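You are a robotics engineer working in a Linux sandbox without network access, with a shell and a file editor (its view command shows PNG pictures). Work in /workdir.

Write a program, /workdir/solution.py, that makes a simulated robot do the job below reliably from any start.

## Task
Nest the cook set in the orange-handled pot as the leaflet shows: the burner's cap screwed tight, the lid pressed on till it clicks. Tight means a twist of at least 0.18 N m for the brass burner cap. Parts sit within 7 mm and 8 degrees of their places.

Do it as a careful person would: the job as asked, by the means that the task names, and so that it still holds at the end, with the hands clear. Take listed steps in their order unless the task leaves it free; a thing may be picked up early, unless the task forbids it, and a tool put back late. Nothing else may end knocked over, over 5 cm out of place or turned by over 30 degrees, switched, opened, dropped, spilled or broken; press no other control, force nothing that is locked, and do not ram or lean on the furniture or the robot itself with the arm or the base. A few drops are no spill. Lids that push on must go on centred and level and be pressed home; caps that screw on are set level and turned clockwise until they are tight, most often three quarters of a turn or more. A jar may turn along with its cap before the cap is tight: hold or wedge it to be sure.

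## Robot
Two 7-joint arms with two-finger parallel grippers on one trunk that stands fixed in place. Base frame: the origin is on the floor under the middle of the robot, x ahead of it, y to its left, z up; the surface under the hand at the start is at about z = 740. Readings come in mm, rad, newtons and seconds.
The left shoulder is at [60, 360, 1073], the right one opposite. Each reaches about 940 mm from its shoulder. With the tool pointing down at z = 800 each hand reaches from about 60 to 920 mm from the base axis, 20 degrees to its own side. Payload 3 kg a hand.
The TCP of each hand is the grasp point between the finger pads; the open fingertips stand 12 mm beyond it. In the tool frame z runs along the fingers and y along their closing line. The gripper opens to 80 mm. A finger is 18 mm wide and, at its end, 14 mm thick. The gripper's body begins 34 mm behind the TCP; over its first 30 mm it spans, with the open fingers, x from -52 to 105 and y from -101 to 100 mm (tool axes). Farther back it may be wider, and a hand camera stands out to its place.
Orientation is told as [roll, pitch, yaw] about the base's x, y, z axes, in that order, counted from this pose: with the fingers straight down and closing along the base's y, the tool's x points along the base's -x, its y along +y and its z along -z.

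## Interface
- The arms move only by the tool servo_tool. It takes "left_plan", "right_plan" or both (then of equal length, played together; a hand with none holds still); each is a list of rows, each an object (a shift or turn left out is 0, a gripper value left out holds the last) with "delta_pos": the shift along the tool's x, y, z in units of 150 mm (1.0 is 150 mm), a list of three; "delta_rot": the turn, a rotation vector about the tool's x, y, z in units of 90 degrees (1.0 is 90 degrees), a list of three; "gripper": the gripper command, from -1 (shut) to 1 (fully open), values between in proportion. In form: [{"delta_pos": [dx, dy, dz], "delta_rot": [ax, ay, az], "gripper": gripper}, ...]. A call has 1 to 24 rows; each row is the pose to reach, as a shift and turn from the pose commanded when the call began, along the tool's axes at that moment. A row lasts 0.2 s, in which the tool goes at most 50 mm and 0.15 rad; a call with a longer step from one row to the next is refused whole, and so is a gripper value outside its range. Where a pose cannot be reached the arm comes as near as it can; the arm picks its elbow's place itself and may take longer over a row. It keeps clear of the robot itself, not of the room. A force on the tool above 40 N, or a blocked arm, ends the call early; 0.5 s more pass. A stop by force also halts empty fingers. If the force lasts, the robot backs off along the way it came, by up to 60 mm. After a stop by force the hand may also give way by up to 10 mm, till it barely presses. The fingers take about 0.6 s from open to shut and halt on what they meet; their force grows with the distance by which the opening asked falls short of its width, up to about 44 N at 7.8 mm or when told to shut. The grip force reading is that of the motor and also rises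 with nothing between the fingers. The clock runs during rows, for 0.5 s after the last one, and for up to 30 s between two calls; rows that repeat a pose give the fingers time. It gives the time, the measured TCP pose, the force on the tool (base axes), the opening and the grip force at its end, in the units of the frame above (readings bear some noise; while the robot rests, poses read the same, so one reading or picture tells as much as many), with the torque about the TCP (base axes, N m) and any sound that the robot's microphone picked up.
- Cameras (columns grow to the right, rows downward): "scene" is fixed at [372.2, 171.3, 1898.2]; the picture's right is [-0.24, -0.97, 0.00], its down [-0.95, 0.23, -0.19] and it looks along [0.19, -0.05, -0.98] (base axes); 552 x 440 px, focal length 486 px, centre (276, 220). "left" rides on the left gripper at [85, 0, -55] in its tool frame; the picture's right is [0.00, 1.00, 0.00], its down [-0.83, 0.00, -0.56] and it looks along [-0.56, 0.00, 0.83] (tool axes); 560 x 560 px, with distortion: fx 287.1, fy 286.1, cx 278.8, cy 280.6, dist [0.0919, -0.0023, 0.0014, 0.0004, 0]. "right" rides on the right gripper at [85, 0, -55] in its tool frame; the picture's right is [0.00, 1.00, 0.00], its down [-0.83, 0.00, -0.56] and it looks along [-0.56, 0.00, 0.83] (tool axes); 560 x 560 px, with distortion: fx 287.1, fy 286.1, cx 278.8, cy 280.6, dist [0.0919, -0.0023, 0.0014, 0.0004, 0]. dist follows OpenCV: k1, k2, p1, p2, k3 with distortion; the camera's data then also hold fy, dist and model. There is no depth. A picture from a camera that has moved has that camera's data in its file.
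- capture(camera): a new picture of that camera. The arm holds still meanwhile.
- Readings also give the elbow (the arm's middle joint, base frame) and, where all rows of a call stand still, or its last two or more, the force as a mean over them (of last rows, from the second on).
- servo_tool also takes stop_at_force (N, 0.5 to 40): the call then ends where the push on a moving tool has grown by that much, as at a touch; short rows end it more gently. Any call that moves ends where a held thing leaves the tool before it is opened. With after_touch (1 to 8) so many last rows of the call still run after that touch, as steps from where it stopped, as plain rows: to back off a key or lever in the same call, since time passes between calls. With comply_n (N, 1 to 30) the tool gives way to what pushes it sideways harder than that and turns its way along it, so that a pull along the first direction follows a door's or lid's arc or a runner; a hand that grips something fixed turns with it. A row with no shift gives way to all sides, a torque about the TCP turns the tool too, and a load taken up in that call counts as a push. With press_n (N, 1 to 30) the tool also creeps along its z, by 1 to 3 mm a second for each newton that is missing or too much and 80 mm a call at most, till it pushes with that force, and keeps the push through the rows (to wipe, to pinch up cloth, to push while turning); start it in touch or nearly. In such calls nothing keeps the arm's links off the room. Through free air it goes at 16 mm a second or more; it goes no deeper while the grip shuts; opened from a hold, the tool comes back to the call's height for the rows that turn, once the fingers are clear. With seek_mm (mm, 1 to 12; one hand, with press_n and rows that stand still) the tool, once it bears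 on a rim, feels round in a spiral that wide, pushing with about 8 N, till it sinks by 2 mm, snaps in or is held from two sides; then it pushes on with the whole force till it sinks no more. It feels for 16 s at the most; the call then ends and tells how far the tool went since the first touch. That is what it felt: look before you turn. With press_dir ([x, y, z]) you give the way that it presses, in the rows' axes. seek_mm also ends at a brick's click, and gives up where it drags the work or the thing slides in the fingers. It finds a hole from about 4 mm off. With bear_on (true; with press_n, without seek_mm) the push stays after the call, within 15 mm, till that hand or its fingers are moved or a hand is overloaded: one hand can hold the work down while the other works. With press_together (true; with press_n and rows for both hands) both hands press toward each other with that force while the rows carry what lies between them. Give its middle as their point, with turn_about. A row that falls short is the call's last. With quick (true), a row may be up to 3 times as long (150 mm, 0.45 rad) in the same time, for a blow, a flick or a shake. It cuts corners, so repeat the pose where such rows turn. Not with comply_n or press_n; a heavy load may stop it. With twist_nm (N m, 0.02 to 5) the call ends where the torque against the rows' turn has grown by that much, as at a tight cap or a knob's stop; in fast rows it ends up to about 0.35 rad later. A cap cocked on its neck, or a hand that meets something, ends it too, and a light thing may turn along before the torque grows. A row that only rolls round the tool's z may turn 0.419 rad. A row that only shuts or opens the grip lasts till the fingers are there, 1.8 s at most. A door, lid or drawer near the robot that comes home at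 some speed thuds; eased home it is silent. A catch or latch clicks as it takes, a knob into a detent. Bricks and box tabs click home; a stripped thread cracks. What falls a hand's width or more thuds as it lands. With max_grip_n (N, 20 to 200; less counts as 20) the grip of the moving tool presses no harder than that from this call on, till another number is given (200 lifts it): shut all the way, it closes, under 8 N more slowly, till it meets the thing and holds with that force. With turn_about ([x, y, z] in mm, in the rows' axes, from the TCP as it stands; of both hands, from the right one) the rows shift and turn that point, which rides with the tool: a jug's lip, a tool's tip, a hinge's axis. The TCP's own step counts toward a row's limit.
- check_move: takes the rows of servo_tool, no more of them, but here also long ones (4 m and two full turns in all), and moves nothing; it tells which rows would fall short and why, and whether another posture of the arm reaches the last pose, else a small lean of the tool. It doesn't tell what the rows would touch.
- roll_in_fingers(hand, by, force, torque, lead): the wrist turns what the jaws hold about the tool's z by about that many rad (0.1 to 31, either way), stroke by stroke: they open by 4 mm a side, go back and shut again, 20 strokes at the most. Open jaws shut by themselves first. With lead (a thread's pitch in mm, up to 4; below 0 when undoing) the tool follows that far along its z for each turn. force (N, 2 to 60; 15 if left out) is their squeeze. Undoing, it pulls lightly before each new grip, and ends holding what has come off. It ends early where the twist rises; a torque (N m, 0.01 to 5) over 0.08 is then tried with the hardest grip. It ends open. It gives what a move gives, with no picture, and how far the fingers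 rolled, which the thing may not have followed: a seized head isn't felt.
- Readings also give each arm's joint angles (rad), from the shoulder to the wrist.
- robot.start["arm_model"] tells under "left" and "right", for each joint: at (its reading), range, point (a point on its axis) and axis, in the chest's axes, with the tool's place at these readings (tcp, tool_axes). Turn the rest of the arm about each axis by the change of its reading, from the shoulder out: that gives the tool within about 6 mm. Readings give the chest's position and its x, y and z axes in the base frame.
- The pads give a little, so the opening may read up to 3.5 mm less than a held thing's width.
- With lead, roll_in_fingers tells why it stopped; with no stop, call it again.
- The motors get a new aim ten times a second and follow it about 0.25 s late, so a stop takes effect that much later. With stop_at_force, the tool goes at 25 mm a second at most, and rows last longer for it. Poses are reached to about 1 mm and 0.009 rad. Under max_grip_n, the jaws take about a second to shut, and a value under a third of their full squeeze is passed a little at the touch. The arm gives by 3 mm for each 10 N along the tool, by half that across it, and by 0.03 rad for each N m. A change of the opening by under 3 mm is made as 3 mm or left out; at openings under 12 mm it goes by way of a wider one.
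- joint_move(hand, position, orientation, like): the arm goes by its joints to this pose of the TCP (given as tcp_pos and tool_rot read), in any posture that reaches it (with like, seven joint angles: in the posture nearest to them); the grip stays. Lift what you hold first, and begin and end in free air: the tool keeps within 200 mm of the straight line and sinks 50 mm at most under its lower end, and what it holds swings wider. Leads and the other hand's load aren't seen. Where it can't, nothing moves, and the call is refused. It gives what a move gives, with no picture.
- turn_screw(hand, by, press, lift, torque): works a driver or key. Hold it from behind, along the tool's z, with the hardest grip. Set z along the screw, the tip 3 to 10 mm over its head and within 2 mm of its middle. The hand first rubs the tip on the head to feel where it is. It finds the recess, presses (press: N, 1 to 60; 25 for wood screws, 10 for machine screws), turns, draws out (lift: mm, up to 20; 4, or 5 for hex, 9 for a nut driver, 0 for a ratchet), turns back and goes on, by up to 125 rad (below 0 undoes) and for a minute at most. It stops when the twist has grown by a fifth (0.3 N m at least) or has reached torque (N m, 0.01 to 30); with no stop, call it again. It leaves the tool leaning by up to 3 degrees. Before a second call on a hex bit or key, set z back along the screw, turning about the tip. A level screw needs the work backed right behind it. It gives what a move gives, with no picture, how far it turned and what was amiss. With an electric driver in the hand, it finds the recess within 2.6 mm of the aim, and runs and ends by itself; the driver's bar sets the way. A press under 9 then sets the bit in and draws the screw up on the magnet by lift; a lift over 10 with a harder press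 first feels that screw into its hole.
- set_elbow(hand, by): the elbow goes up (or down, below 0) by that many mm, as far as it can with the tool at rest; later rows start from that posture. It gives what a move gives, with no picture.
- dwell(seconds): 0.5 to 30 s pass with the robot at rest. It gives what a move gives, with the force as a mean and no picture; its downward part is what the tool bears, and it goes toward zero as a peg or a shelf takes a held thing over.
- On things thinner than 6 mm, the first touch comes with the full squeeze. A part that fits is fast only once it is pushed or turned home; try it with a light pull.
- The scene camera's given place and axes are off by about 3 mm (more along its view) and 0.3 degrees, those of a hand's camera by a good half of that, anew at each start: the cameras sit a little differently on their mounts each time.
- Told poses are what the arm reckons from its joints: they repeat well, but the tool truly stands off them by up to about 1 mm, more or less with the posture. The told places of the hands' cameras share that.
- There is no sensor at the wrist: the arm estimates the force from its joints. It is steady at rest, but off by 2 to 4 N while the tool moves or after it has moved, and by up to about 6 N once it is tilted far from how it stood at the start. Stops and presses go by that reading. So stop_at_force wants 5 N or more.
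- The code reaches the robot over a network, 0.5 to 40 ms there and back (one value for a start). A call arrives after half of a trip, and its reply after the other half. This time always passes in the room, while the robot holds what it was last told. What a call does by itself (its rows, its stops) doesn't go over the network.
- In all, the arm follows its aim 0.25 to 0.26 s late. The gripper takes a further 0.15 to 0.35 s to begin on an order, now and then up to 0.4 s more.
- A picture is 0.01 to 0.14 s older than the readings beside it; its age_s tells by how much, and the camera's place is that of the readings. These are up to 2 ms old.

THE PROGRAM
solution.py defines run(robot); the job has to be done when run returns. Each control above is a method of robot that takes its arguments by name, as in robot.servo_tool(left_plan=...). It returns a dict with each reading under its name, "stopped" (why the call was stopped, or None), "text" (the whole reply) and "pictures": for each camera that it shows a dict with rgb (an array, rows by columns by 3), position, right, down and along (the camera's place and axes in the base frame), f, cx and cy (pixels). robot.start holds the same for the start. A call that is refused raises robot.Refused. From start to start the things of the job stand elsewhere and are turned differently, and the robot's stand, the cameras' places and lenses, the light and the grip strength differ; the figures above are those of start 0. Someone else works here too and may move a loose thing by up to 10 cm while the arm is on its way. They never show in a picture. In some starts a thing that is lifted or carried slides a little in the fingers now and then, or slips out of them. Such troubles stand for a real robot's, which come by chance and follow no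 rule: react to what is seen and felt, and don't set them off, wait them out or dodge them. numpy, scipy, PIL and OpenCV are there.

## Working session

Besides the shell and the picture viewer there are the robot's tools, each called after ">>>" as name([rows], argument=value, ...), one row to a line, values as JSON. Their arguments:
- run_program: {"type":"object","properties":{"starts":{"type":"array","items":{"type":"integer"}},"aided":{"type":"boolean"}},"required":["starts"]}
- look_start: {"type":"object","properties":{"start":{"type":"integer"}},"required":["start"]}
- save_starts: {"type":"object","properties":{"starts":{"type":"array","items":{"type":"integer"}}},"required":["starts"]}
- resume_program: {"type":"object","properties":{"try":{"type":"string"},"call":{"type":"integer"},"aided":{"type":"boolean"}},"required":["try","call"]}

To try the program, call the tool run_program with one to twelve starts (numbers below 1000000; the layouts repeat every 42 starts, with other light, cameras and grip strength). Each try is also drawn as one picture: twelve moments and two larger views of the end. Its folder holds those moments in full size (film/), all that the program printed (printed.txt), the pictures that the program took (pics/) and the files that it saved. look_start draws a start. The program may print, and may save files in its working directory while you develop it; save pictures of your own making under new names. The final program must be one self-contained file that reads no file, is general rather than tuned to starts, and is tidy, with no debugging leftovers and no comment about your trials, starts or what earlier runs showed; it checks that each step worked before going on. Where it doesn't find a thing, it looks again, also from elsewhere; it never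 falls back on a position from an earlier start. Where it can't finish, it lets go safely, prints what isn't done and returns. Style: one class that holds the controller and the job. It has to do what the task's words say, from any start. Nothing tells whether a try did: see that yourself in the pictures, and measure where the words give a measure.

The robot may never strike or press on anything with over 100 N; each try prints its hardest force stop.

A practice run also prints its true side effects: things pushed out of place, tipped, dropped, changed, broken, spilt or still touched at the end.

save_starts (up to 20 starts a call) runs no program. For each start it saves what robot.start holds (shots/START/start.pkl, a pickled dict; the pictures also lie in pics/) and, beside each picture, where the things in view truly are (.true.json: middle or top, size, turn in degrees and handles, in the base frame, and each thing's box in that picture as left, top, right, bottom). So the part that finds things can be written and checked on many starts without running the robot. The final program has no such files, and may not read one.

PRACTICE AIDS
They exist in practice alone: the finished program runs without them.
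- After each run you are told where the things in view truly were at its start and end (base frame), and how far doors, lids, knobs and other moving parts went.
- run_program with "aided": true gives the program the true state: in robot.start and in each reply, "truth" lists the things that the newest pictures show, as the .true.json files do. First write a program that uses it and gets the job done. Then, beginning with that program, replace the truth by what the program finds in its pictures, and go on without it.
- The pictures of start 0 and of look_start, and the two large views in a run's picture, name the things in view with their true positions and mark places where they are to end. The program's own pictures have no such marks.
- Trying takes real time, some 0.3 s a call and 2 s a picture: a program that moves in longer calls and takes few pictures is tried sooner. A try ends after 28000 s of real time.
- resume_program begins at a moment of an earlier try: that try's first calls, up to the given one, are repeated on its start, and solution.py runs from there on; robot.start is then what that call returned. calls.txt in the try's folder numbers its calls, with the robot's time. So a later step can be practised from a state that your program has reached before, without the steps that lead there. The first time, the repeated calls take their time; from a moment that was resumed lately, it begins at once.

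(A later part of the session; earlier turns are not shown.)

```bash
cd /workdir; cat > /tmp/a.py <<'E'
import pickle,json,glob
short={'orange-handled pot':'pot','bright inner pot':'inner','green camp bowl':'green','orange camp bowl':'orange','brass spirit burner':'burner','black simmer ring':'ring','red windshield':'shield','brass burner cap':'cap','cook set lid':'lid','cook set board':'board','cook set leaflet':'leaf'}
others=set()
for i in range(42):
    T={}
    for f in glob.glob(f'shots/{i}/pics/*.true.json'):
        for t in json.load(open(f))['things']:
            T[t['name']]=t
    s=pickle.load(open(f'shots/{i}/start.pkl','rb'))
    out=[]
    for n,k in short.items():
        if n in T:
            t=T[n]; c=t['centre']
            out.append(f"{k[:3]} {c[0]:.0f},{c[1]:.0f}"+(f" T{t['tilt']}" if t['tilt'] else '')+(f" z{t['foot_top_z'][1]:.0f}" if k=='board' and t['foot_top_z'][1]!=755 else ''))
    others|=set(T)-set(short)
    print(i,'|'.join(out))
print(others)
E
python3 /tmp/a.py
```

```text
0 pot 584,68|inn 571,255|gre 603,-140|ora 864,387 T16|bur 830,-13|rin 799,186|shi 566,422|cap 818,-132|lid 777,-350|boa 705,70
1 pot 622,63|inn 569,250|gre 606,-124|ora 818,385|bur 813,105|rin 806,215|shi 555,438 T18|cap 815,-165|lid 733,-381
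2 pot 605,95|inn 575,281|gre 597,-87|ora 738,548 T16|bur 770,29|rin 786,295|shi 581,514|cap 728,-104|lid 714,-342|boa 660,97
3 pot 735,26|inn 639,207|gre 700,-150|ora 831,440|bur 840,223|rin 883,104|shi 625,455 T13|cap 872,-92|lid 819,-378|boa 768,26
4 pot 577,47|inn 541,244|gre 532,-277|ora 714,422|bur 771,-88|rin 760,40|shi 501,402 T17|cap 710,-187|lid 728,-410|boa 658,11|lea 932,104
5 pot 566,-9|inn 613,180|gre 581,-211|ora 735,362|bur 740,91|rin 755,201|shi 524,351|cap 782,-227|lid 674,-402|boa 668,-10
6 pot 568,-21|inn 601,192|gre 581,-184|ora 739,444 T15|bur 830,-84|rin 810,174|shi 574,425 T13|cap 843,92|lid 772,-253|boa 715,-10
7 pot 579,90|inn 607,279|gre 546,-142|ora 766,379|bur 744,11|rin 762,241|shi 716,543 T15|cap 736,-105|lid 609,-341|boa 658,88
8 pot 528,-9|inn 612,172|gre 505,-212 T14|ora 815,340|bur 745,-34|rin 781,169|shi 534,403 T15|cap 657,-89|lid 660,-404|boa 668,-18
9 pot 626,23|inn 597,228|gre 620,-163|ora 810,342|bur 767,-84|rin 770,35|shi 563,390|cap 825,-169|lid 776,-351
10 pot 579,10 T9|inn 658,204|gre 712,-183|ora 916,345|bur 747,-1|rin 844,151|shi 618,427 T14|cap 846,3|lid 701,-382
11 pot 612,84|inn 664,253|gre 588,-108|ora 789,448|bur 836,-14|rin 790,238|shi 562,443 T17|cap 774,-160|lid 770,-327|boa 713,61
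12 pot 621,21|inn 650,210|gre 647,-195|ora 838,322|bur 750,-65|rin 824,81|shi 641,430 T17|cap 878,-192|lid 820,-413|boa 766,19
13 pot 635,-10|inn 576,177|gre 608,-195|ora 812,372|bur 792,-60|rin 763,165|shi 523,422 T12|cap 729,-219|lid 723,-395|boa 668,-10
14 pot 564,-23|inn 613,180|gre 638,-190|ora 807,324|bur 774,-83|rin 740,194|shi 632,429|cap 750,-176|lid 580,-376|boa 668,-10
15 pot 686,22|inn 660,212|gre 561,-143 T14|ora 835,355|bur 818,21|rin 835,226|shi 613,444|cap 848,-156|lid 775,-383|boa 720,23
16 pot 599,38|inn 519,237|gre 602,-153|ora 721,449|bur 766,12|rin 706,207|shi 556,421|cap 789,-109|lid 721,-334|boa 658,33
17 pot 592,124|inn 673,294|gre 649,-91|ora 868,423|bur 828,-16|rin 850,233|shi 648,512|cap 750,81|lid 737,-347 T11|boa 728,104
18 pot 655,-121|inn 656,66|gre 596,-382|ora 761,292|bur 818,-137|rin 799,70|shi 621,239|cap 717,-268|lid 801,-527|boa 715,-123
19 pot 596,34|inn 594,276|gre 566,-164|ora 778,484|bur 779,-20|rin 795,259|shi 578,457|cap 724,-165|lid 694,-345|boa 701,46
20 pot 631,-117|inn 627,55|gre 624,-296|ora 839,219|bur 812,-212|rin 797,-86|shi 668,335 T16|cap 828,-305|lid 802,-516
21 pot 538,-26|inn 554,175|gre 610,-194|ora 768,341|bur 780,-96|rin 709,46|shi 576,450 T14|cap 765,-223|lid 696,-413|boa 669,-9
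22 pot 555,-10|inn 545,177|gre 590,-196|ora 729,395|bur 771,25|rin 747,175|shi 550,406|cap 703,-230|lid 640,-426|boa 649,-11|lea 930,40
23 pot 645,17|inn 630,219|gre 588,-196|ora 745,496 T15|bur 711,-136|rin 836,81|shi 575,382|cap 813,-175|lid 820,-311|boa 718,40
24 pot 556,-2 T11|inn 678,252|gre 647,-199|ora 769,432|bur 824,-35|rin 832,76|shi 625,468|cap 803,-122|lid 759,-410 T13|boa 721,33
25 pot 635,-60|inn 572,134|gre 553,-233|ora 711,304|bur 795,-156|rin 792,101|shi 569,362|cap 714,-275|lid 672,-489|boa 668,-60
26 pot 685,40|inn 604,256|gre 635,-192|ora 808,424|bur 811,75|rin 837,239|shi 554,433 T16|cap 795,-180|lid 652,-349|boa 718,40
27 pot 545,88|inn 606,290|gre 593,-119|ora 776,453|bur 699,40|rin 780,216|shi 597,504|cap 750,-118|lid 715,-325|boa 658,99
28 pot 583,-56|inn 571,129|gre 644,-238|ora 804,292|bur 762,157|rin 767,-94|shi 605,379|cap 799,-265|lid 697,-426|boa 700,-52
29 pot 635,-10|inn 525,191|gre 522,-193|ora 718,445 T15|bur 771,-61|rin 753,143|shi 578,392|cap 748,-174|lid 724,-367|boa 668,-10|lea 933,-9
30 pot 581,-35|inn 552,175 T12|gre 667,-227|ora 810,217|bur 837,-98|rin 824,33|shi 757,364|cap 831,-214|lid 778,-438|boa 718,-10
31 pot 648,82|inn 652,278|gre 672,-134|ora 842,464|bur 833,-35|rin 829,202|shi 567,522 T13|cap 816,-121|lid 788,-318
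32 pot 635,-10|inn 573,189|gre 553,-182|ora 703,364|bur 786,29|rin 783,158|shi 550,367|cap 734,-217|lid 785,-388|boa 668,-10
33 pot 576,-49|inn 535,160|gre 559,-262|ora 762,292|bur 746,-131|rin 765,-52|shi 570,380|cap 753,-230|lid 687,-451|boa 644,-46
34 pot 635,-10|inn 526,178|gre 610,-180|ora 724,427|bur 763,-120|rin 780,37|shi 763,217|cap 802,-227|lid 607,-350|boa 668,-10
35 pot 635,-12|inn 543,177|gre 519,-222|ora 782,417|bur 761,7|rin 757,153|shi 532,346|cap 761,-228|lid 691,-435|boa 668,-12
36 pot 646,-24|inn 661,179|gre 663,-196|ora 804,263|bur 779,-110|rin 838,33|shi 579,319|cap 818,-223|lid 660,-386|boa 719,-10
37 pot 530,-30|inn 578,165|gre 582,-205|ora 785,363|bur 723,-36|rin 748,89|shi 634,433 T16|cap 780,-183|lid 594,-431|boa 649,-22
38 pot 651,137|inn 603,344|gre 560,-97|ora 837,515|bur 803,-17|rin 787,323|shi 654,522|cap 795,104|lid 660,-260|boa 698,130
39 pot 520,-162|inn 524,83|gre 601,-344|ora 747,281|bur 730,-64|rin 717,28|shi 528,288 T13|cap 759,-151|lid 743,-539
40 pot 633,-46|inn 643,170|gre 651,-258|ora 865,276|bur 774,112|rin 868,126|shi 635,405 T13|cap 819,-255|lid 705,-449|boa 763,-35
41 pot 459,-120 T9|inn 539,114|gre 595,-307|ora 698,322|bur 766,-206|rin 699,-34|shi 537,284|cap 770,-307|lid 606,-519|boa 645,-119|lea 938,-89
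{'green hiking shorts'}
```

```bash
mkdir -p /workdir/dev; cd /workdir; cat > dev/base.py <<'E'
import numpy as np, pickle, json, time
from scipy.spatial.transform import Rotation as Rot
R0=np.diag([-1.,1.,-1.])
def rpy(r,p,y): return Rot.from_euler('xyz',[r,p,y]).as_matrix()@R0
class Ctl:
    def __init__(s,robot):
        s.r=robot; s.last=robot.start; s.grip={'left':1.,'right':1.}
    def pose(s,h):
        return np.array(s.last[h+'_tcp_pos'],float), rpy(*s.last[h+'_tool_rot'])
    def call(s,name,**k):
        t=time.time()
        o=getattr(s.r,name)(**k); s.last={**s.last,**o}
        return o
    def move(s,h,p=None,R=None,grip=None,step=45.,rstep=.14,hold=0,**kw):
        p0,Ra=s.pose(h)
        p=p0 if p is None else np.array(p,float); R=Ra if R is None else R
        rv=Rot.from_matrix(Ra.T@R).as_rotvec()
        n=max(1,int(np.ceil(max(np.linalg.norm(p-p0)/step,np.linalg.norm(rv)/rstep))))
        ps=[(p0+(p-p0)*k/n,Ra@Rot.from_rotvec(rv*k/n).as_matrix()) for k in range(1,n+1)]
        ps+=[ps[-1]]*hold
        if grip is not None: s.grip[h]=grip
        pc,Rc=p0,Ra
        while ps:
            ch,ps=ps[:24],ps[24:]
            rows=[dict(delta_pos=(Rc.T@(q-pc)/150).tolist(),delta_rot=(Rot.from_matrix(Rc.T@Q).as_rotvec()/(np.pi/2)).tolist(),gripper=s.grip[h]) for q,Q in ch]
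            o=s.call('servo_tool',**{h+'_plan':rows},**kw)
            pc,Rc=ch[-1]
            if o['stopped']: print('STOP',o['stopped']); break
        return o
E
cat > dev/e1.py <<'E'
def run(robot):
    c=Ctl(robot)
    print([k for k in dir(robot) if not k.startswith('_')])
    o=c.move('left',[760,150,1010],rpy(0,-0.45,0))
    print(o['text']); print(o.keys(), o['pictures'].keys())
    o=c.call('capture',camera='left'); print(o['text']); print(o.keys(), o['pictures'].keys())
    for y in (50,250):
        c.move('left',[810,y,990],rpy(0,-0.45,0)); c.call('capture',camera='left')
        c.move('left',[810,y,900],rpy(0,-0.45,0)); c.call('capture',camera='left')
    c.move('left',[700,250,1000],rpy(0,0,0))
    for p in ([530,422,850],[540,255,880],[550,68,900],[770,186,830],[800,-13,850],[820,387,880]):
        c.move('left',p); c.call('capture',camera='left')
    c.move('left',[550,400,1050])
    for p in ([560,-140,880],[790,-132,830],[730,-350,850]):
        c.move('right',p); c.call('capture',camera='right')
    print(o['text'])
E
cat dev/base.py dev/e1.py > solution.py
```

```text
(no output)
```

>>> run_program(starts=[0], aided=true)

```text
start 0: the program ran to its end; ended at 31 s after 30 calls; force stops 0; side effects: none; picture: runs/004_start0/film.png
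truly, at the start (base frame, mm): orange-handled pot middle [584.0, 68.0, 795.0], turned 16.0 degrees; bright inner pot middle [571.0, 255.0, 790.0], turned -96.0 degrees; green camp bowl middle [603.0, -140.0, 786.0], turned -173.0 degrees; orange camp bowl middle [864.0, 387.0, 779.0], turned 21.0 degrees; brass spirit burner middle [830.0, -13.0, 774.0], turned -143.0 degrees; black simmer ring middle [799.0, 186.0, 761.0], turned -89.0 degrees; red windshield middle [566.0, 422.0, 779.0], turned 63.0 degrees; brass burner cap middle [818.0, -132.0, 761.0], turned -154.0 degrees; cook set lid middle [777.0, -350.0, 769.0], turned 80.0 degrees; cook set board middle [705.0, 70.0, 747.0], turned -89.0 degrees
truly, at the end (base frame, mm): orange-handled pot middle [584.0, 68.0, 795.0], turned 16.0 degrees; bright inner pot middle [571.0, 255.0, 790.0], turned -96.0 degrees; green camp bowl middle [603.0, -140.0, 786.0], turned -173.0 degrees; orange camp bowl middle [864.0, 387.0, 779.0], turned 21.0 degrees; brass spirit burner middle [830.0, -13.0, 774.0], turned -143.0 degrees; black simmer ring middle [799.0, 186.0, 761.0], turned -89.0 degrees; brass burner cap middle [818.0, -132.0, 761.0], turned -154.0 degrees; cook set lid middle [777.0, -350.0, 769.0], turned 80.0 degrees; green hiking shorts middle [579.0, -643.0, 773.0], its own corners (two of the hem, then the upper outer ends) [[531.0, -633.0, 741.0], [537.0, -750.0, 741.0], [646.0, -764.0, 745.0], [672.0, -615.0, 743.0]], the middle of its top edge [600.0, -719.0, 741.0], 19% lying open; cook set board middle [705.0, 70.0, 747.0], turned -89.0 degrees
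['Refused', 'start']
clock: 2.3
left_tcp_pos: [759.8, 149.6, 1009.6]
left_tool_rot: [-0.002, -0.447, 0.0]
left_force: [-0.2, 1.1, 1.2]
left_ft_torque: [0.16, 0.0, 0.19]
left_finger_gap: 79.9
left_gripper_force: 0.0
left_joint angles: [0.269, 0.436, 0.035, 1.77, -0.284, 0.522, 0.515]
left_elbow: [260.0, 302.1, 1324.0]
right_tcp_pos: [519.7, -178.6, 1048.2]
right_tool_rot: [0.0, 0.0, 0.0]
right_force: [-0.8, 0.7, 0.0]
right_ft_torque: [0.0, -0.14, -0.02]
right_finger_gap: 79.9
right_gripper_force: 0.2
right_joint angles: [0.265, -0.133, 0.108, 2.285, 0.017, 0.99, 0.363]
right_elbow: [96.1, -341.1, 1397.2]
left joints allow a turn about the tool's z of: [4.538, -2.269]
chest position: [-0.0, 0.2, 1073.0]
chest axes: [[1.0, 0.0, 0.0], [0.0, 1.0, 0.0], [0.0, 0.0, 1.0]]
dict_keys(['stopped', 'text', 'clock', 'left_tcp_pos', 'left_tool_rot', 'left_force', 'left_ft_torque', 'left_finger_gap', 'left_gripper_force', 'left_joint angles', 'left_elbow', 'right_tcp_pos', 'right_tool_rot', 'right_force', 'right_ft_torque', 'right_finger_gap', 'right_gripper_force', 'right_joint angles', 'right_elbow', "left joints allow a turn about the tool's z of", 'chest position', 'chest axes', 'truth', 'pictures']) dict_keys([])
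taken
dict_keys(['stopped', 'text', 'taken', 'truth', 'pictures']) dict_keys(['left'])
taken
```

```bash
cd /workdir; ls runs/004_start0 runs/004_start0/pics; cat runs/004_start0/calls.txt | head -8; python3 -c "
import cv2,numpy as np,glob
fs=sorted(glob.glob('runs/004_start0/pics/*_left.png'))
print(fs)
ims=[cv2.rotate(cv2.imread(f),cv2.ROTATE_180) for f in fs]
cv2.imwrite('v/a.png',cv2.resize(ims[1],None,fx=2,fy=2,interpolation=cv2.INTER_CUBIC))
"
```

```text
runs/004_start0:
calls.txt
film
film.png
pics
printed.txt
solution.py

runs/004_start0/pics:
000_left.json
000_left.png
000_right.json
000_right.png
000_scene.json
000_scene.png
002_left.json
002_left.png
004_left.json
004_left.png
006_left.json
006_left.png
009_left.json
009_left.png
011_left.json
011_left.png
015_left.json
015_left.png
017_left.json
017_left.png
019_left.json
019_left.png
022_left.json
022_left.png
024_left.json
024_left.png
027_left.json
027_left.png
030_right.json
030_right.png
033_right.json
033_right.png
035_right.json
035_right.png
1 2.3 s servo_tool
2 2.3 s capture
3 3.6 s servo_tool
4 3.6 s capture
5 4.9 s servo_tool
6 4.9 s capture
7 6.4 s servo_tool
8 6.5 s capture
['runs/004_start0/pics/000_left.png', 'runs/004_start0/pics/002_left.png', 'runs/004_start0/pics/004_left.png', 'runs/004_start0/pics/006_left.png', 'runs/004_start0/pics/009_left.png', 'runs/004_start0/pics/011_left.png', 'runs/004_start0/pics/015_left.png', 'runs/004_start0/pics/017_left.png', 'runs/004_start0/pics/019_left.png', 'runs/004_start0/pics/022_left.png', 'runs/004_start0/pics/024_left.png', 'runs/004_start0/pics/027_left.png']
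```

View /workdir/v/a.png

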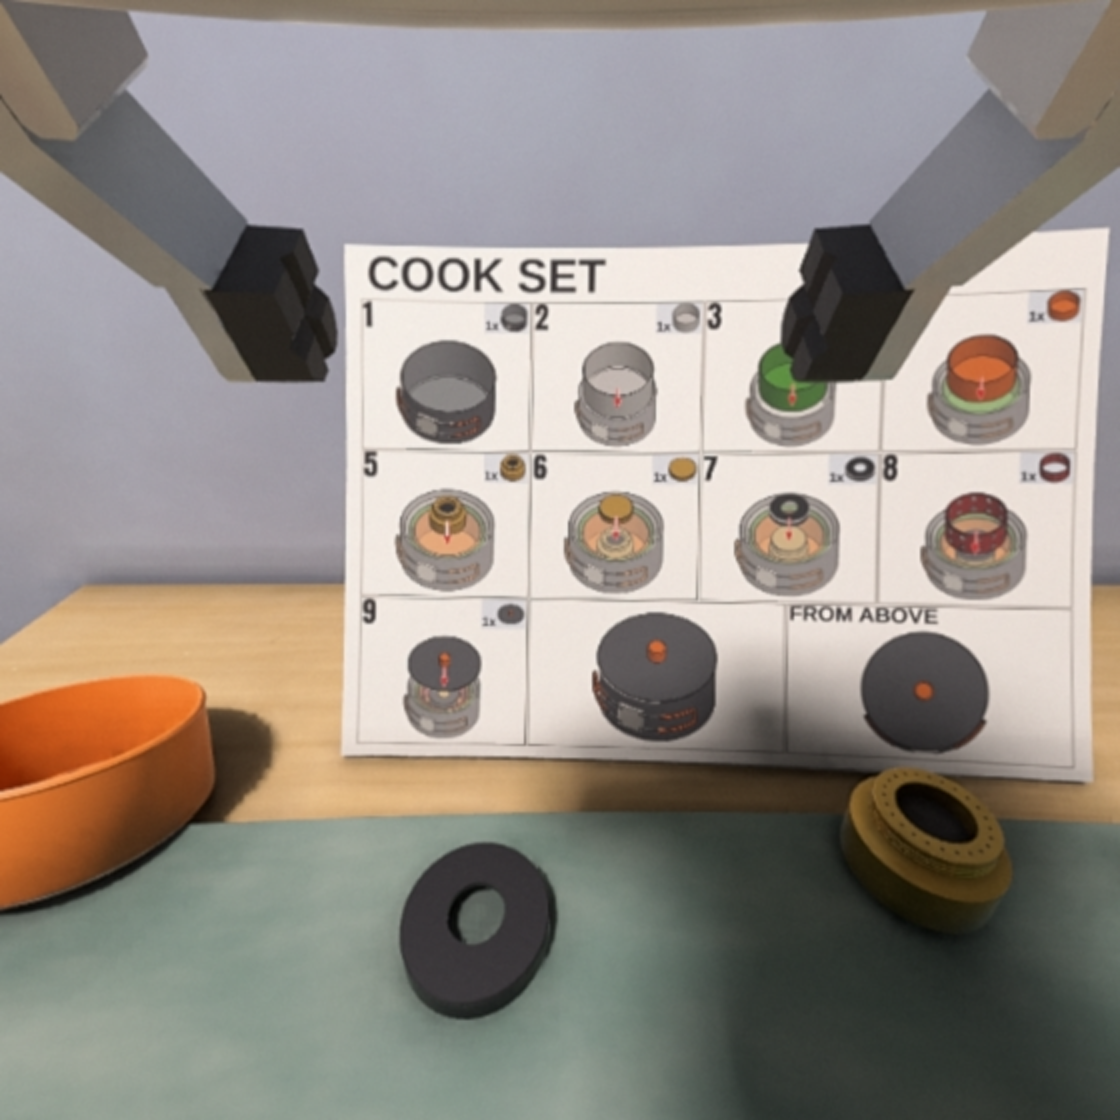

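```bash
cd /workdir; python3 -c "
import cv2,numpy as np,glob
fs=sorted(glob.glob('runs/004_start0/pics/*.png'))
ims=[cv2.rotate(cv2.imread(f),cv2.ROTATE_180) for f in fs[8:]]
cv2.imwrite('v/a.png',np.vstack([np.hstack(ims[r*3:r*3+3]) for r in range(3)]))
a=cv2.rotate(cv2.imread('runs/004_start0/pics/004_left.png'),cv2.ROTATE_180)
b=cv2.rotate(cv2.imread('runs/004_start0/pics/006_left.png'),cv2.ROTATE_180)
cv2.imwrite('v/b.png',cv2.resize(np.hstack([a[100:480],b[100:480]]),None,fx=1.6,fy=1.6,interpolation=cv2.INTER_CUBIC))
"
```

```text
(no output)
```

View /workdir/v/a.png

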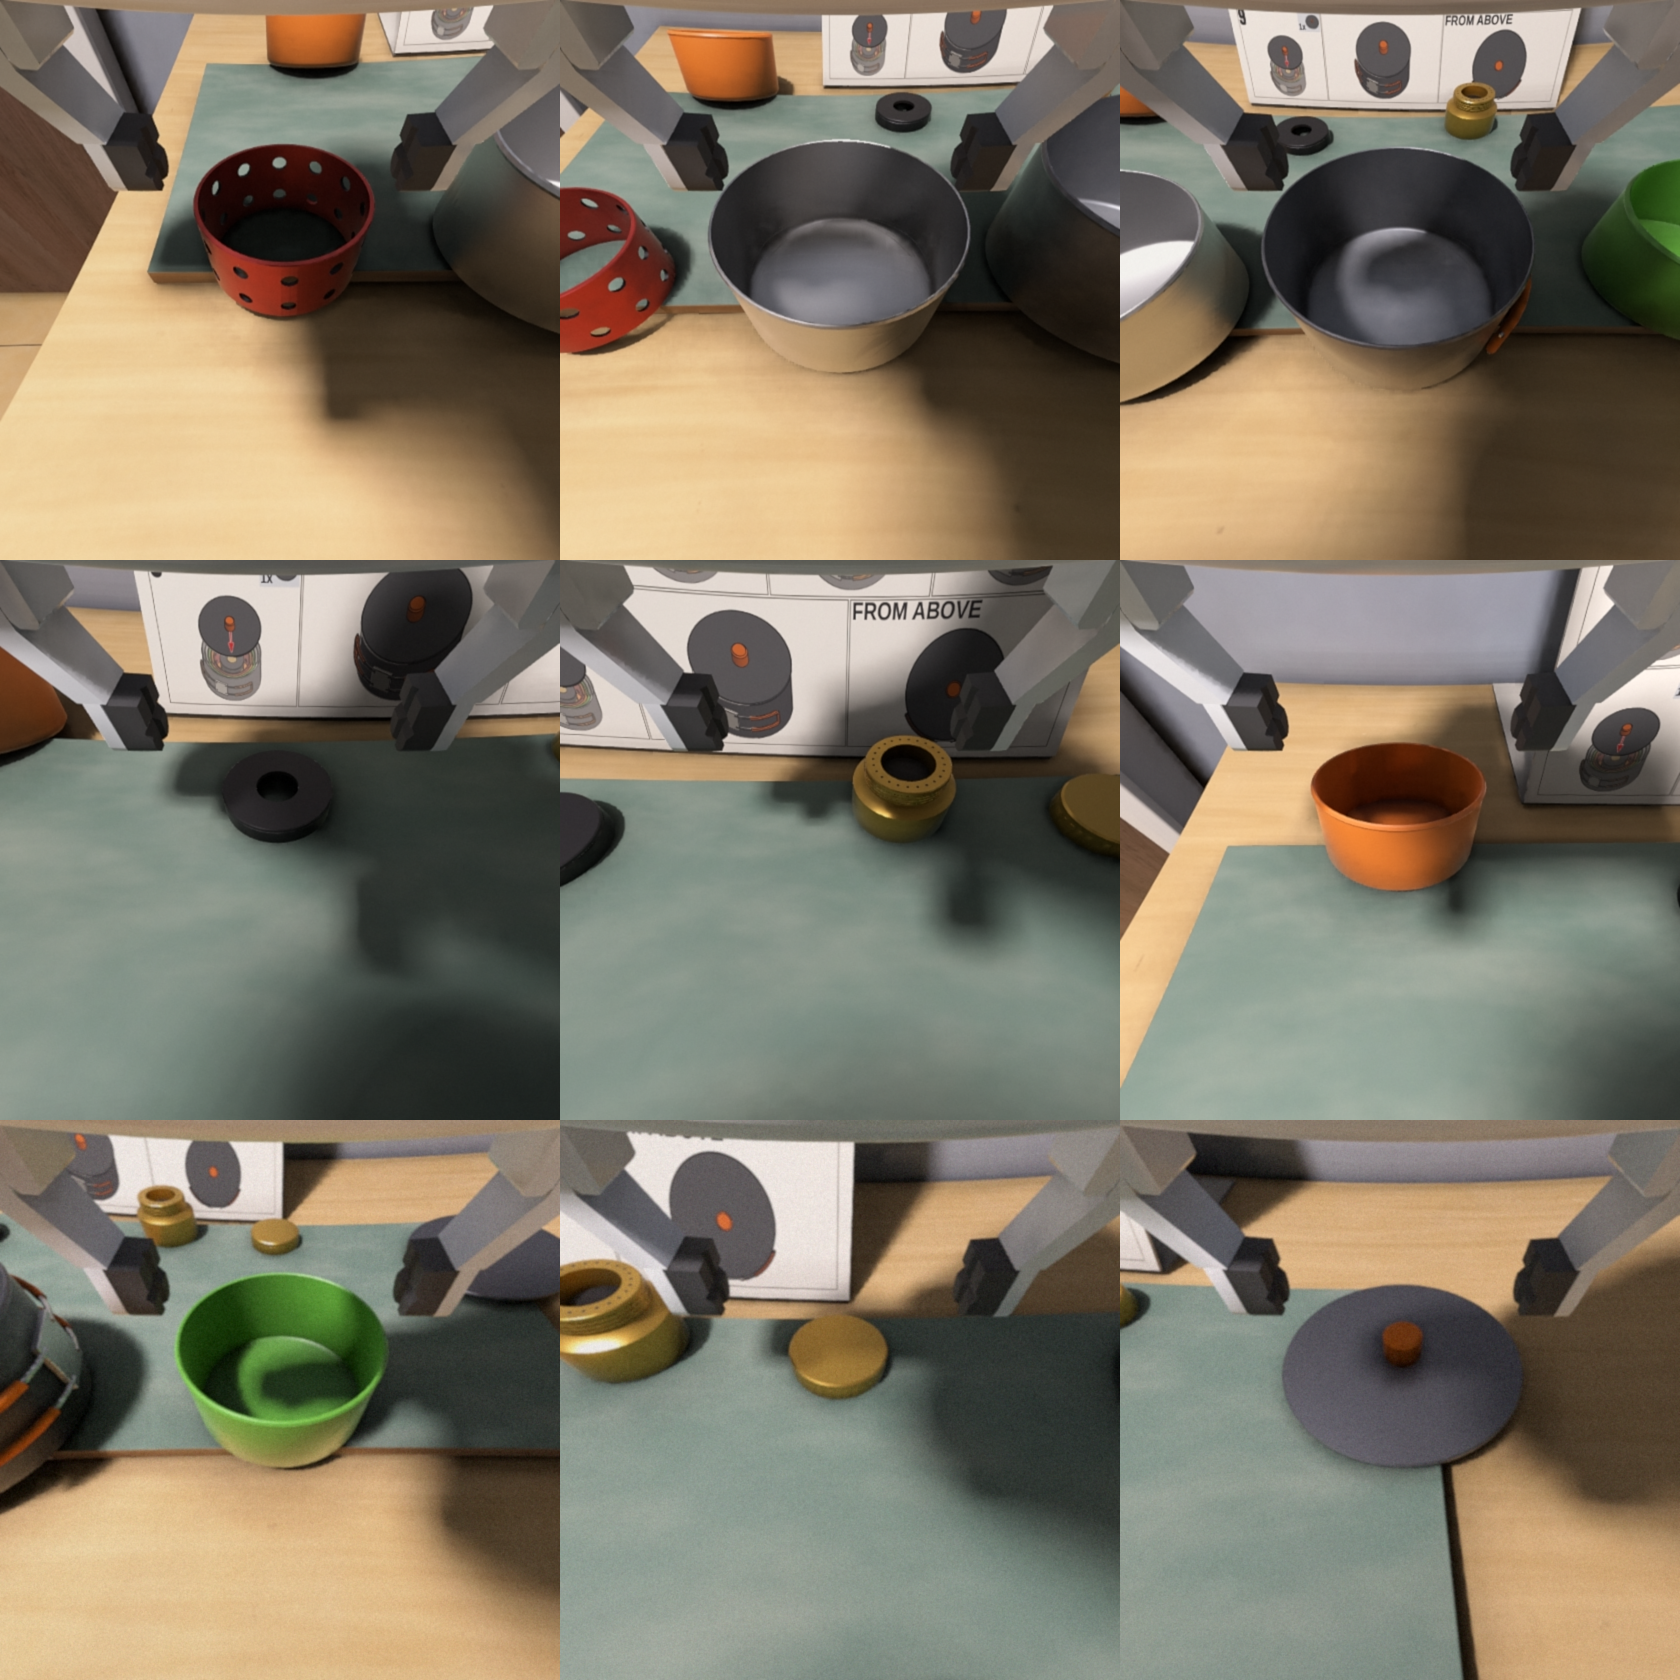

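View /workdir/v/b.png

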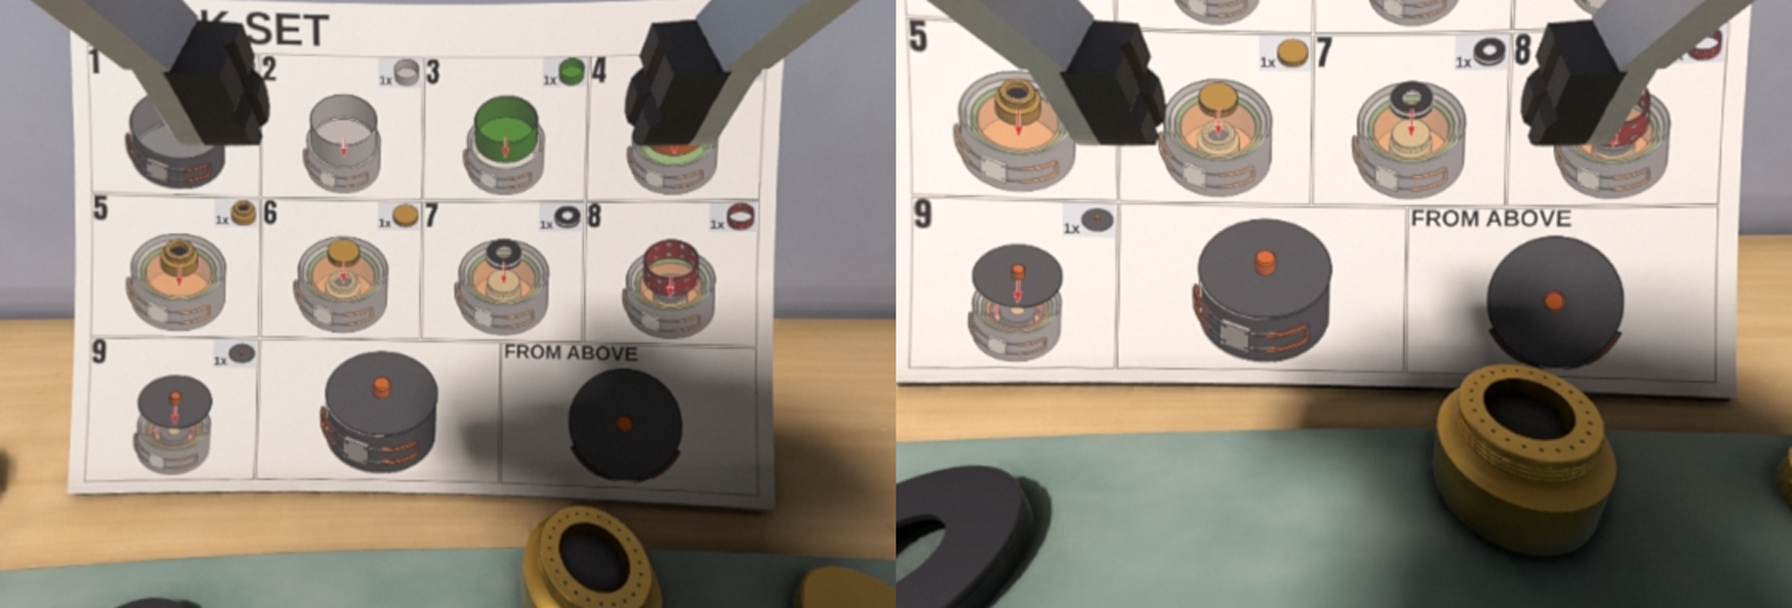

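```bash
cd /workdir; cat >> dev/base.py <<'E'
NAMES={'orange-handled pot':'pot','bright inner pot':'inner','green camp bowl':'green','orange camp bowl':'orange','brass spirit burner':'burner','black simmer ring':'ring','red windshield':'shield','brass burner cap':'cap','cook set lid':'lid','cook set board':'board','cook set leaflet':'leaf'}
def truth(o): return {NAMES.get(t['name'],t['name']):t for t in o.get('truth',[])}
def g(mm): return float(np.clip(mm/40-1,-1,1))
def show(c,h,tag=''):
    L=c.last
    extra=[l for l in L['text'].split('\n') if not l.startswith(('left','right','chest','clock'))]
    print(f"{tag}: t={L['clock']} p={L[h+'_tcp_pos']} r={L[h+'_tool_rot']} F={L[h+'_force']} T={L[h+'_ft_torque']} gap={L[h+'_finger_gap']} gf={L[h+'_gripper_force']} stop={L['stopped']} {extra}")
def tshow(o,*names):
    T=truth(o)
    for n in names:
        if n in T: print('   truth',n,{k:v for k,v in T[n].items() if k not in('name','box','size')})
E
cat > dev/e2.py <<'E'
def run(robot):
    c=Ctl(robot)
    T=truth(robot.start)
    c.move('left',[520,60,1050],rpy(0,0,0))
    c.move('right',[500,-330,1000],rpy(0,0,np.pi/2))
    c.move('right',[500,-200,1000],rpy(0,-0.95,np.pi/2))
    c.call('capture',camera='right')
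    c.move('left',[520,60,1050],rpy(0,0,np.pi/2),grip=g(30),hold=3)
    c.call('capture',camera='right')
    c.move('right',[500,-350,1050],rpy(0,0,0))
    P=np.array(T['pot']['centre'])
    for name,h,r,H,sgn in (('inner','left',67,69,1),('green','right',60,61,-1),('orange','left',53,53,1)):
        o=np.array(T[name]['centre']); top=755+H
        c.move(h,[o[0],o[1]+sgn*r,950],rpy(0,0,0),grip=g(26))
        c.move(h,[o[0],o[1]+sgn*r,top+25],hold=1)
        c.move(h,[o[0],o[1]+sgn*r,top+12-10],rpy(0,0,0),step=10,hold=1); show(c,h,'at '+name)
        c.move(h,grip=-1,hold=5); show(c,h,'shut')
        tshow(c.call('capture',camera=h),name)
        c.move(h,[o[0],o[1]+sgn*r,top+110],rpy(0,0,0),step=20); show(c,h,'lifted')
        tshow(c.call('capture',camera=h),name)
        c.move(h,[P[0],P[1]+sgn*r,top+110],rpy(0,0,0),step=25,hold=1); show(c,h,'over')
        tshow(c.call('capture',camera=h),name,'pot')
        c.move(h,[P[0],P[1]+sgn*r,860],rpy(0,0,0),step=10,stop_at_force=6); show(c,h,'in')
        c.move(h,[P[0],P[1]+sgn*r,820],rpy(0,0,0),step=2,stop_at_force=6); show(c,h,'down')
        tshow(c.call('capture',camera=h),name,'pot')
        c.move(h,c.pose(h)[0]+[0,0,2],grip=None)
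        c.move(h,grip=g(12),hold=4); show(c,h,'open')
        c.move(h,c.pose(h)[0]+[0,0,100],step=20)
        tshow(c.call('capture',camera=h),name,'pot')
        c.move(h,[550,sgn*350,1000])
E
cat dev/base.py dev/e2.py > solution.py
```

```text
(no output)
```

>>> run_program(starts=[32], aided=true)

```text
start 32: the program ran to its end; ended at 90 s after 58 calls; force stops 0; side effects: none; picture: runs/005_start32/film.png
truly, at the start (base frame, mm): orange-handled pot middle [635.0, -10.0, 795.0], turned -90.0 degrees; bright inner pot middle [573.0, 189.0, 790.0], turned -23.0 degrees; green camp bowl middle [553.0, -182.0, 786.0], turned -74.0 degrees; orange camp bowl middle [703.0, 364.0, 782.0], turned 149.0 degrees; brass spirit burner middle [786.0, 29.0, 774.0], turned 161.0 degrees; black simmer ring middle [783.0, 158.0, 761.0], turned 160.0 degrees; red windshield middle [550.0, 367.0, 779.0], turned 78.0 degrees; brass burner cap middle [734.0, -217.0, 761.0], turned 44.0 degrees; cook set lid middle [785.0, -388.0, 769.0], turned 167.0 degrees; cook set board middle [668.0, -10.0, 747.0], turned -90.0 degrees
truly, at the end (base frame, mm): orange-handled pot middle [632.0, -7.0, 795.0], turned -90.0 degrees; bright inner pot middle [634.0, -7.0, 793.0], turned -24.0 degrees; green camp bowl middle [635.0, -9.0, 793.0], turned -74.0 degrees; orange camp bowl middle [635.0, -6.0, 793.0], turned 149.0 degrees; brass spirit burner middle [786.0, 29.0, 774.0], turned 161.0 degrees; black simmer ring middle [783.0, 158.0, 761.0], turned 160.0 degrees; red windshield middle [550.0, 367.0, 779.0], turned 78.0 degrees; brass burner cap middle [734.0, -217.0, 761.0], turned 44.0 degrees; cook set lid middle [785.0, -388.0, 769.0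], turned 167.0 degrees; green hiking shorts middle [529.0, -692.0, 773.0], its own corners (two of the hem, then the upper outer ends) [[482.0, -682.0, 741.0], [487.0, -799.0, 741.0], [596.0, -814.0, 745.0], [622.0, -665.0, 743.0]], the middle of its top edge [551.0, -769.0, 741.0], 19% lying open; cook set board middle [668.0, -10.0, 747.0], turned -90.0 degrees
.9, 1.7, 0.8] T=[-0.04, -0.42, -0.11] gap=11.5 gf=0.1 stop=None []
   truth green {'centre': [635.0, -12.0, 793.0], 'yaw': -74.0, 'tilt': 0, 'foot_top_z': [763.0, 824.0]}
   truth pot {'centre': [633.0, -9.0, 795.0], 'yaw': -90.0, 'tilt': 0, 'foot_top_z': [755.0, 835.0]}
at orange: t=69.8 p=[703.0, 417.1, 810.1] r=[-0.002, 0.0, 0.004] F=[-1.8, 0.1, -0.6] T=[0.0, -0.18, -0.04] gap=26.3 gf=0.1 stop=None []
shut: t=71.9 p=[702.9, 417.1, 810.2] r=[-0.002, 0.0, 0.004] F=[-1.7, 0.0, -0.5] T=[-0.05, -0.19, -0.04] gap=3.0 gf=39.6 stop=None []
   truth orange {'centre': [704.0, 365.0, 782.0], 'yaw': 150.0, 'tilt': 0, 'foot_top_z': [755.0, 808.0]}
lifted: t=73.7 p=[703.2, 417.6, 917.6] r=[0.0, 0.0, 0.005] F=[-2.2, -1.2, -3.3] T=[0.13, -0.26, -0.14] gap=3.0 gf=40.1 stop=None []
   truth orange {'centre': [704.0, 366.0, 889.0], 'yaw': 150.0, 'tilt': 0, 'foot_top_z': [862.0, 916.0]}
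over: t=77.6 p=[633.1, 42.3, 917.8] r=[0.0, 0.002, -0.009] F=[-0.7, -1.1, -1.4] T=[0.1, -0.08, -0.09] gap=3.0 gf=40.2 stop=None []
   truth orange {'centre': [633.0, -10.0, 889.0], 'yaw': 149.0, 'tilt': 1, 'foot_top_z': [861.0, 916.0]}
   truth pot {'centre': [633.0, -9.0, 795.0], 'yaw': -90.0, 'tilt': 0, 'foot_top_z': [755.0, 835.0]}
in: t=80.5 p=[635.3, 43.2, 859.3] r=[0.002, 0.002, 0.0] F=[-0.1, -0.3, -2.1] T=[0.1, 0.06, -0.1] gap=3.0 gf=39.8 stop=None []
STOP stopped in row 13 (left hand): the force on the tool changed by as much as was asked; the commanded pose now lies on the row's line, as far along as the tool got
down: t=83.6 p=[635.2, 43.9, 840.1] r=[0.002, 0.002, 0.0] F=[-0.3, -0.1, 0.5] T=[0.02, -0.1, -0.1] gap=3.0 gf=39.7 stop=stopped in row 13 (left hand): the force on the tool changed by as much as was asked; the commanded pose now lies on the row's line, as far along as the tool got ["stopped in row 13 (left hand): the force on the tool changed by as much as was asked; the commanded pose now lies on the row's line, as far along as the tool got"]
   truth orange {'centre': [635.0, -8.0, 811.0], 'yaw': 149.0, 'tilt': 1, 'foot_top_z': [783.0, 838.0]}
   truth pot {'centre': [633.0, -9.0, 795.0], 'yaw': -90.0, 'tilt': 0, 'foot_top_z': [755.0, 835.0]}
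open: t=86.3 p=[634.7, 43.1, 842.0] r=[0.002, 0.002, 0.0] F=[-1.5, 0.3, -0.7] T=[0.01, -0.1, -0.15] gap=12.2 gf=0.1 stop=None []
   truth orange {'centre': [635.0, -6.0, 793.0], 'yaw': 149.0, 'tilt': 0, 'foot_top_z': [767.0, 820.0]}
   truth pot {'centre': [632.0, -7.0, 795.0], 'yaw': -90.0, 'tilt': 0, 'foot_top_z': [755.0, 835.0]}
```

```bash
cd /workdir; cut -c1-190 runs/005_start32/printed.txt | head -38; python3 -c "
import cv2,numpy as np,glob
fs=sorted(glob.glob('runs/005_start32/pics/*.png'))[3:]
print(fs)
ims=[cv2.rotate(cv2.imread(f),cv2.ROTATE_180) for f in fs]
ims=[ims[i] for i in (0,1,3,4,-2,-1)]
cv2.imwrite('v/a.png',np.vstack([np.hstack(ims[r*3:r*3+3]) for r in range(2)]))
"
```

```text
at inner: t=22.5 p=[573.4, 255.2, 826.5] r=[-0.005, 0.0, 0.0] F=[-1.5, -0.8, -0.9] T=[0.07, -0.16, -0.04] gap=26.3 gf=0.1 stop=None []
shut: t=24.7 p=[573.4, 255.2, 826.5] r=[-0.007, 0.0, 0.002] F=[-1.3, -1.0, -0.7] T=[0.09, -0.16, -0.01] gap=3.3 gf=40.5 stop=None []
   truth inner {'centre': [572.0, 189.0, 790.0], 'yaw': -23.0, 'tilt': 0, 'foot_top_z': [755.0, 824.0]}
lifted: t=26.4 p=[572.6, 256.0, 932.9] r=[0.002, 0.002, 0.002] F=[-1.3, 0.5, -1.1] T=[-0.04, -0.13, 0.01] gap=3.3 gf=39.9 stop=None []
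   truth inner {'centre': [571.0, 191.0, 895.0], 'yaw': -24.0, 'tilt': 1, 'foot_top_z': [859.0, 931.0]}
over: t=29.0 p=[635.3, 56.9, 934.3] r=[0.002, 0.002, 0.002] F=[-0.8, 0.2, -1.4] T=[-0.06, -0.06, -0.1] gap=3.3 gf=39.4 stop=None []
   truth inner {'centre': [634.0, -8.0, 896.0], 'yaw': -24.0, 'tilt': 1, 'foot_top_z': [860.0, 932.0]}
   truth pot {'centre': [635.0, -10.0, 795.0], 'yaw': -90.0, 'tilt': 0, 'foot_top_z': [755.0, 835.0]}
in: t=32.5 p=[635.0, 56.8, 859.8] r=[0.002, 0.002, 0.002] F=[-1.3, -0.5, -1.3] T=[0.14, -0.13, 0.01] gap=3.3 gf=39.5 stop=None []
STOP stopped in row 9 (left hand): the force on the tool changed by as much as was asked; the commanded pose now lies on the row's line, as far along as the tool got
down: t=34.9 p=[635.0, 56.8, 847.5] r=[-0.001, -0.005, -0.007] F=[-1.3, 0.7, -0.3] T=[0.0, -0.07, 0.05] gap=3.3 gf=39.8 stop=stopped in row 9 (left hand): the force on the tool changed by as
   truth inner {'centre': [633.0, -8.0, 810.0], 'yaw': -24.0, 'tilt': 1, 'foot_top_z': [774.0, 845.0]}
   truth pot {'centre': [633.0, -9.0, 795.0], 'yaw': -90.0, 'tilt': 0, 'foot_top_z': [755.0, 835.0]}
open: t=37.6 p=[634.8, 56.9, 849.4] r=[-0.001, -0.005, -0.007] F=[-0.8, 0.8, -0.5] T=[-0.08, -0.06, 0.01] gap=12.2 gf=0.1 stop=None []
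   truth inner {'centre': [634.0, -7.0, 794.0], 'yaw': -24.0, 'tilt': 0, 'foot_top_z': [759.0, 828.0]}
   truth pot {'centre': [633.0, -9.0, 795.0], 'yaw': -90.0, 'tilt': 0, 'foot_top_z': [755.0, 835.0]}
at green: t=45.5 p=[553.6, -242.0, 818.9] r=[0.0, 0.0, 0.002] F=[-2.4, -0.5, 3.6] T=[0.13, -0.34, 0.01] gap=25.9 gf=0.1 stop=None []
shut: t=47.6 p=[553.6, -242.0, 819.0] r=[0.002, -0.002, 0.002] F=[-2.8, -0.2, 3.6] T=[0.13, -0.38, 0.04] gap=3.7 gf=39.6 stop=None []
   truth green {'centre': [553.0, -183.0, 786.0], 'yaw': -74.0, 'tilt': 0, 'foot_top_z': [755.0, 816.0]}
lifted: t=49.4 p=[552.8, -242.1, 925.8] r=[0.0, 0.0, 0.002] F=[-0.9, 1.4, 0.0] T=[-0.18, -0.21, -0.15] gap=3.7 gf=39.5 stop=None []
   truth green {'centre': [553.0, -183.0, 892.0], 'yaw': -74.0, 'tilt': 0, 'foot_top_z': [861.0, 923.0]}
over: t=51.8 p=[635.8, -70.2, 925.5] r=[-0.003, 0.0, -0.009] F=[0.5, 0.0, 0.7] T=[0.09, -0.06, -0.09] gap=3.3 gf=39.9 stop=None []
   truth green {'centre': [637.0, -12.0, 892.0], 'yaw': -75.0, 'tilt': 1, 'foot_top_z': [860.0, 923.0]}
   truth pot {'centre': [633.0, -9.0, 795.0], 'yaw': -90.0, 'tilt': 0, 'foot_top_z': [755.0, 835.0]}
in: t=55.0 p=[634.6, -69.5, 859.9] r=[0.0, -0.005, 0.002] F=[-0.4, -0.6, 0.9] T=[0.0, -0.15, 0.03] gap=3.3 gf=39.8 stop=None []
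STOP stopped in row 8 (right hand): the force on the tool changed by as much as was asked; the commanded pose now lies on the row's line, as far along as the tool got
down: t=57.1 p=[634.9, -70.4, 847.9] r=[0.0, -0.004, 0.002] F=[-2.2, 0.7, 2.2] T=[-0.1, -0.3, 0.07] gap=3.3 gf=40.5 stop=stopped in row 8 (right hand): the force on the tool changed by as mu
   truth green {'centre': [635.0, -12.0, 814.0], 'yaw': -74.0, 'tilt': 1, 'foot_top_z': [783.0, 845.0]}
   truth pot {'centre': [633.0, -9.0, 795.0], 'yaw': -90.0, 'tilt': 0, 'foot_top_z': [755.0, 835.0]}
open: t=59.8 p=[634.8, -70.5, 849.8] r=[0.0, -0.004, 0.002] F=[-2.9, 1.7, 0.8] T=[-0.04, -0.42, -0.11] gap=11.5 gf=0.1 stop=None []
   truth green {'centre': [635.0, -12.0, 793.0], 'yaw': -74.0, 'tilt': 0, 'foot_top_z': [763.0, 824.0]}
   truth pot {'centre': [633.0, -9.0, 795.0], 'yaw': -90.0, 'tilt': 0, 'foot_top_z': [755.0, 835.0]}
at orange: t=69.8 p=[703.0, 417.1, 810.1] r=[-0.002, 0.0, 0.004] F=[-1.8, 0.1, -0.6] T=[0.0, -0.18, -0.04] gap=26.3 gf=0.1 stop=None []
shut: t=71.9 p=[702.9, 417.1, 810.2] r=[-0.002, 0.0, 0.004] F=[-1.7, 0.0, -0.5] T=[-0.05, -0.19, -0.04] gap=3.0 gf=39.6 stop=None []
   truth orange {'centre': [704.0, 365.0, 782.0], 'yaw': 150.0, 'tilt': 0, 'foot_top_z': [755.0, 808.0]}
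lifted: t=73.7 p=[703.2, 417.6, 917.6] r=[0.0, 0.0, 0.005] F=[-2.2, -1.2, -3.3] T=[0.13, -0.26, -0.14] gap=3.0 gf=40.1 stop=None []
   truth orange {'centre': [704.0, 366.0, 889.0], 'yaw': 150.0, 'tilt': 0, 'foot_top_z': [862.0, 916.0]}
over: t=77.6 p=[633.1, 42.3, 917.8] r=[0.0, 0.002, -0.009] F=[-0.7, -1.1, -1.4] T=[0.1, -0.08, -0.09] gap=3.0 gf=40.2 stop=None []
['runs/005_start32/pics/005_right.png', 'runs/005_start32/pics/008_right.png', 'runs/005_start32/pics/015_left.png', 'runs/005_start32/pics/018_left.png', 'runs/005_start32/pics/020_left.png', 'runs/005_start32/pics/024_left.png', 'runs/005_start32/pics/029_left.png', 'runs/005_start32/pics/036_right.png', 'runs/005_start32/pics/039_right.png', 'runs/005_start32/pics/041_right.png', 'runs/005_start32/pics/045_right.png', 'runs/005_start32/pics/050_right.png', 'runs/005_start32/pics/058_left.png', 'runs/005_start32/pics/060_left.png', 'runs/005_start32/pics/063_left.png', 'runs/005_start32/pics/067_left.png', 'runs/005_start32/pics/071_left.png']
```

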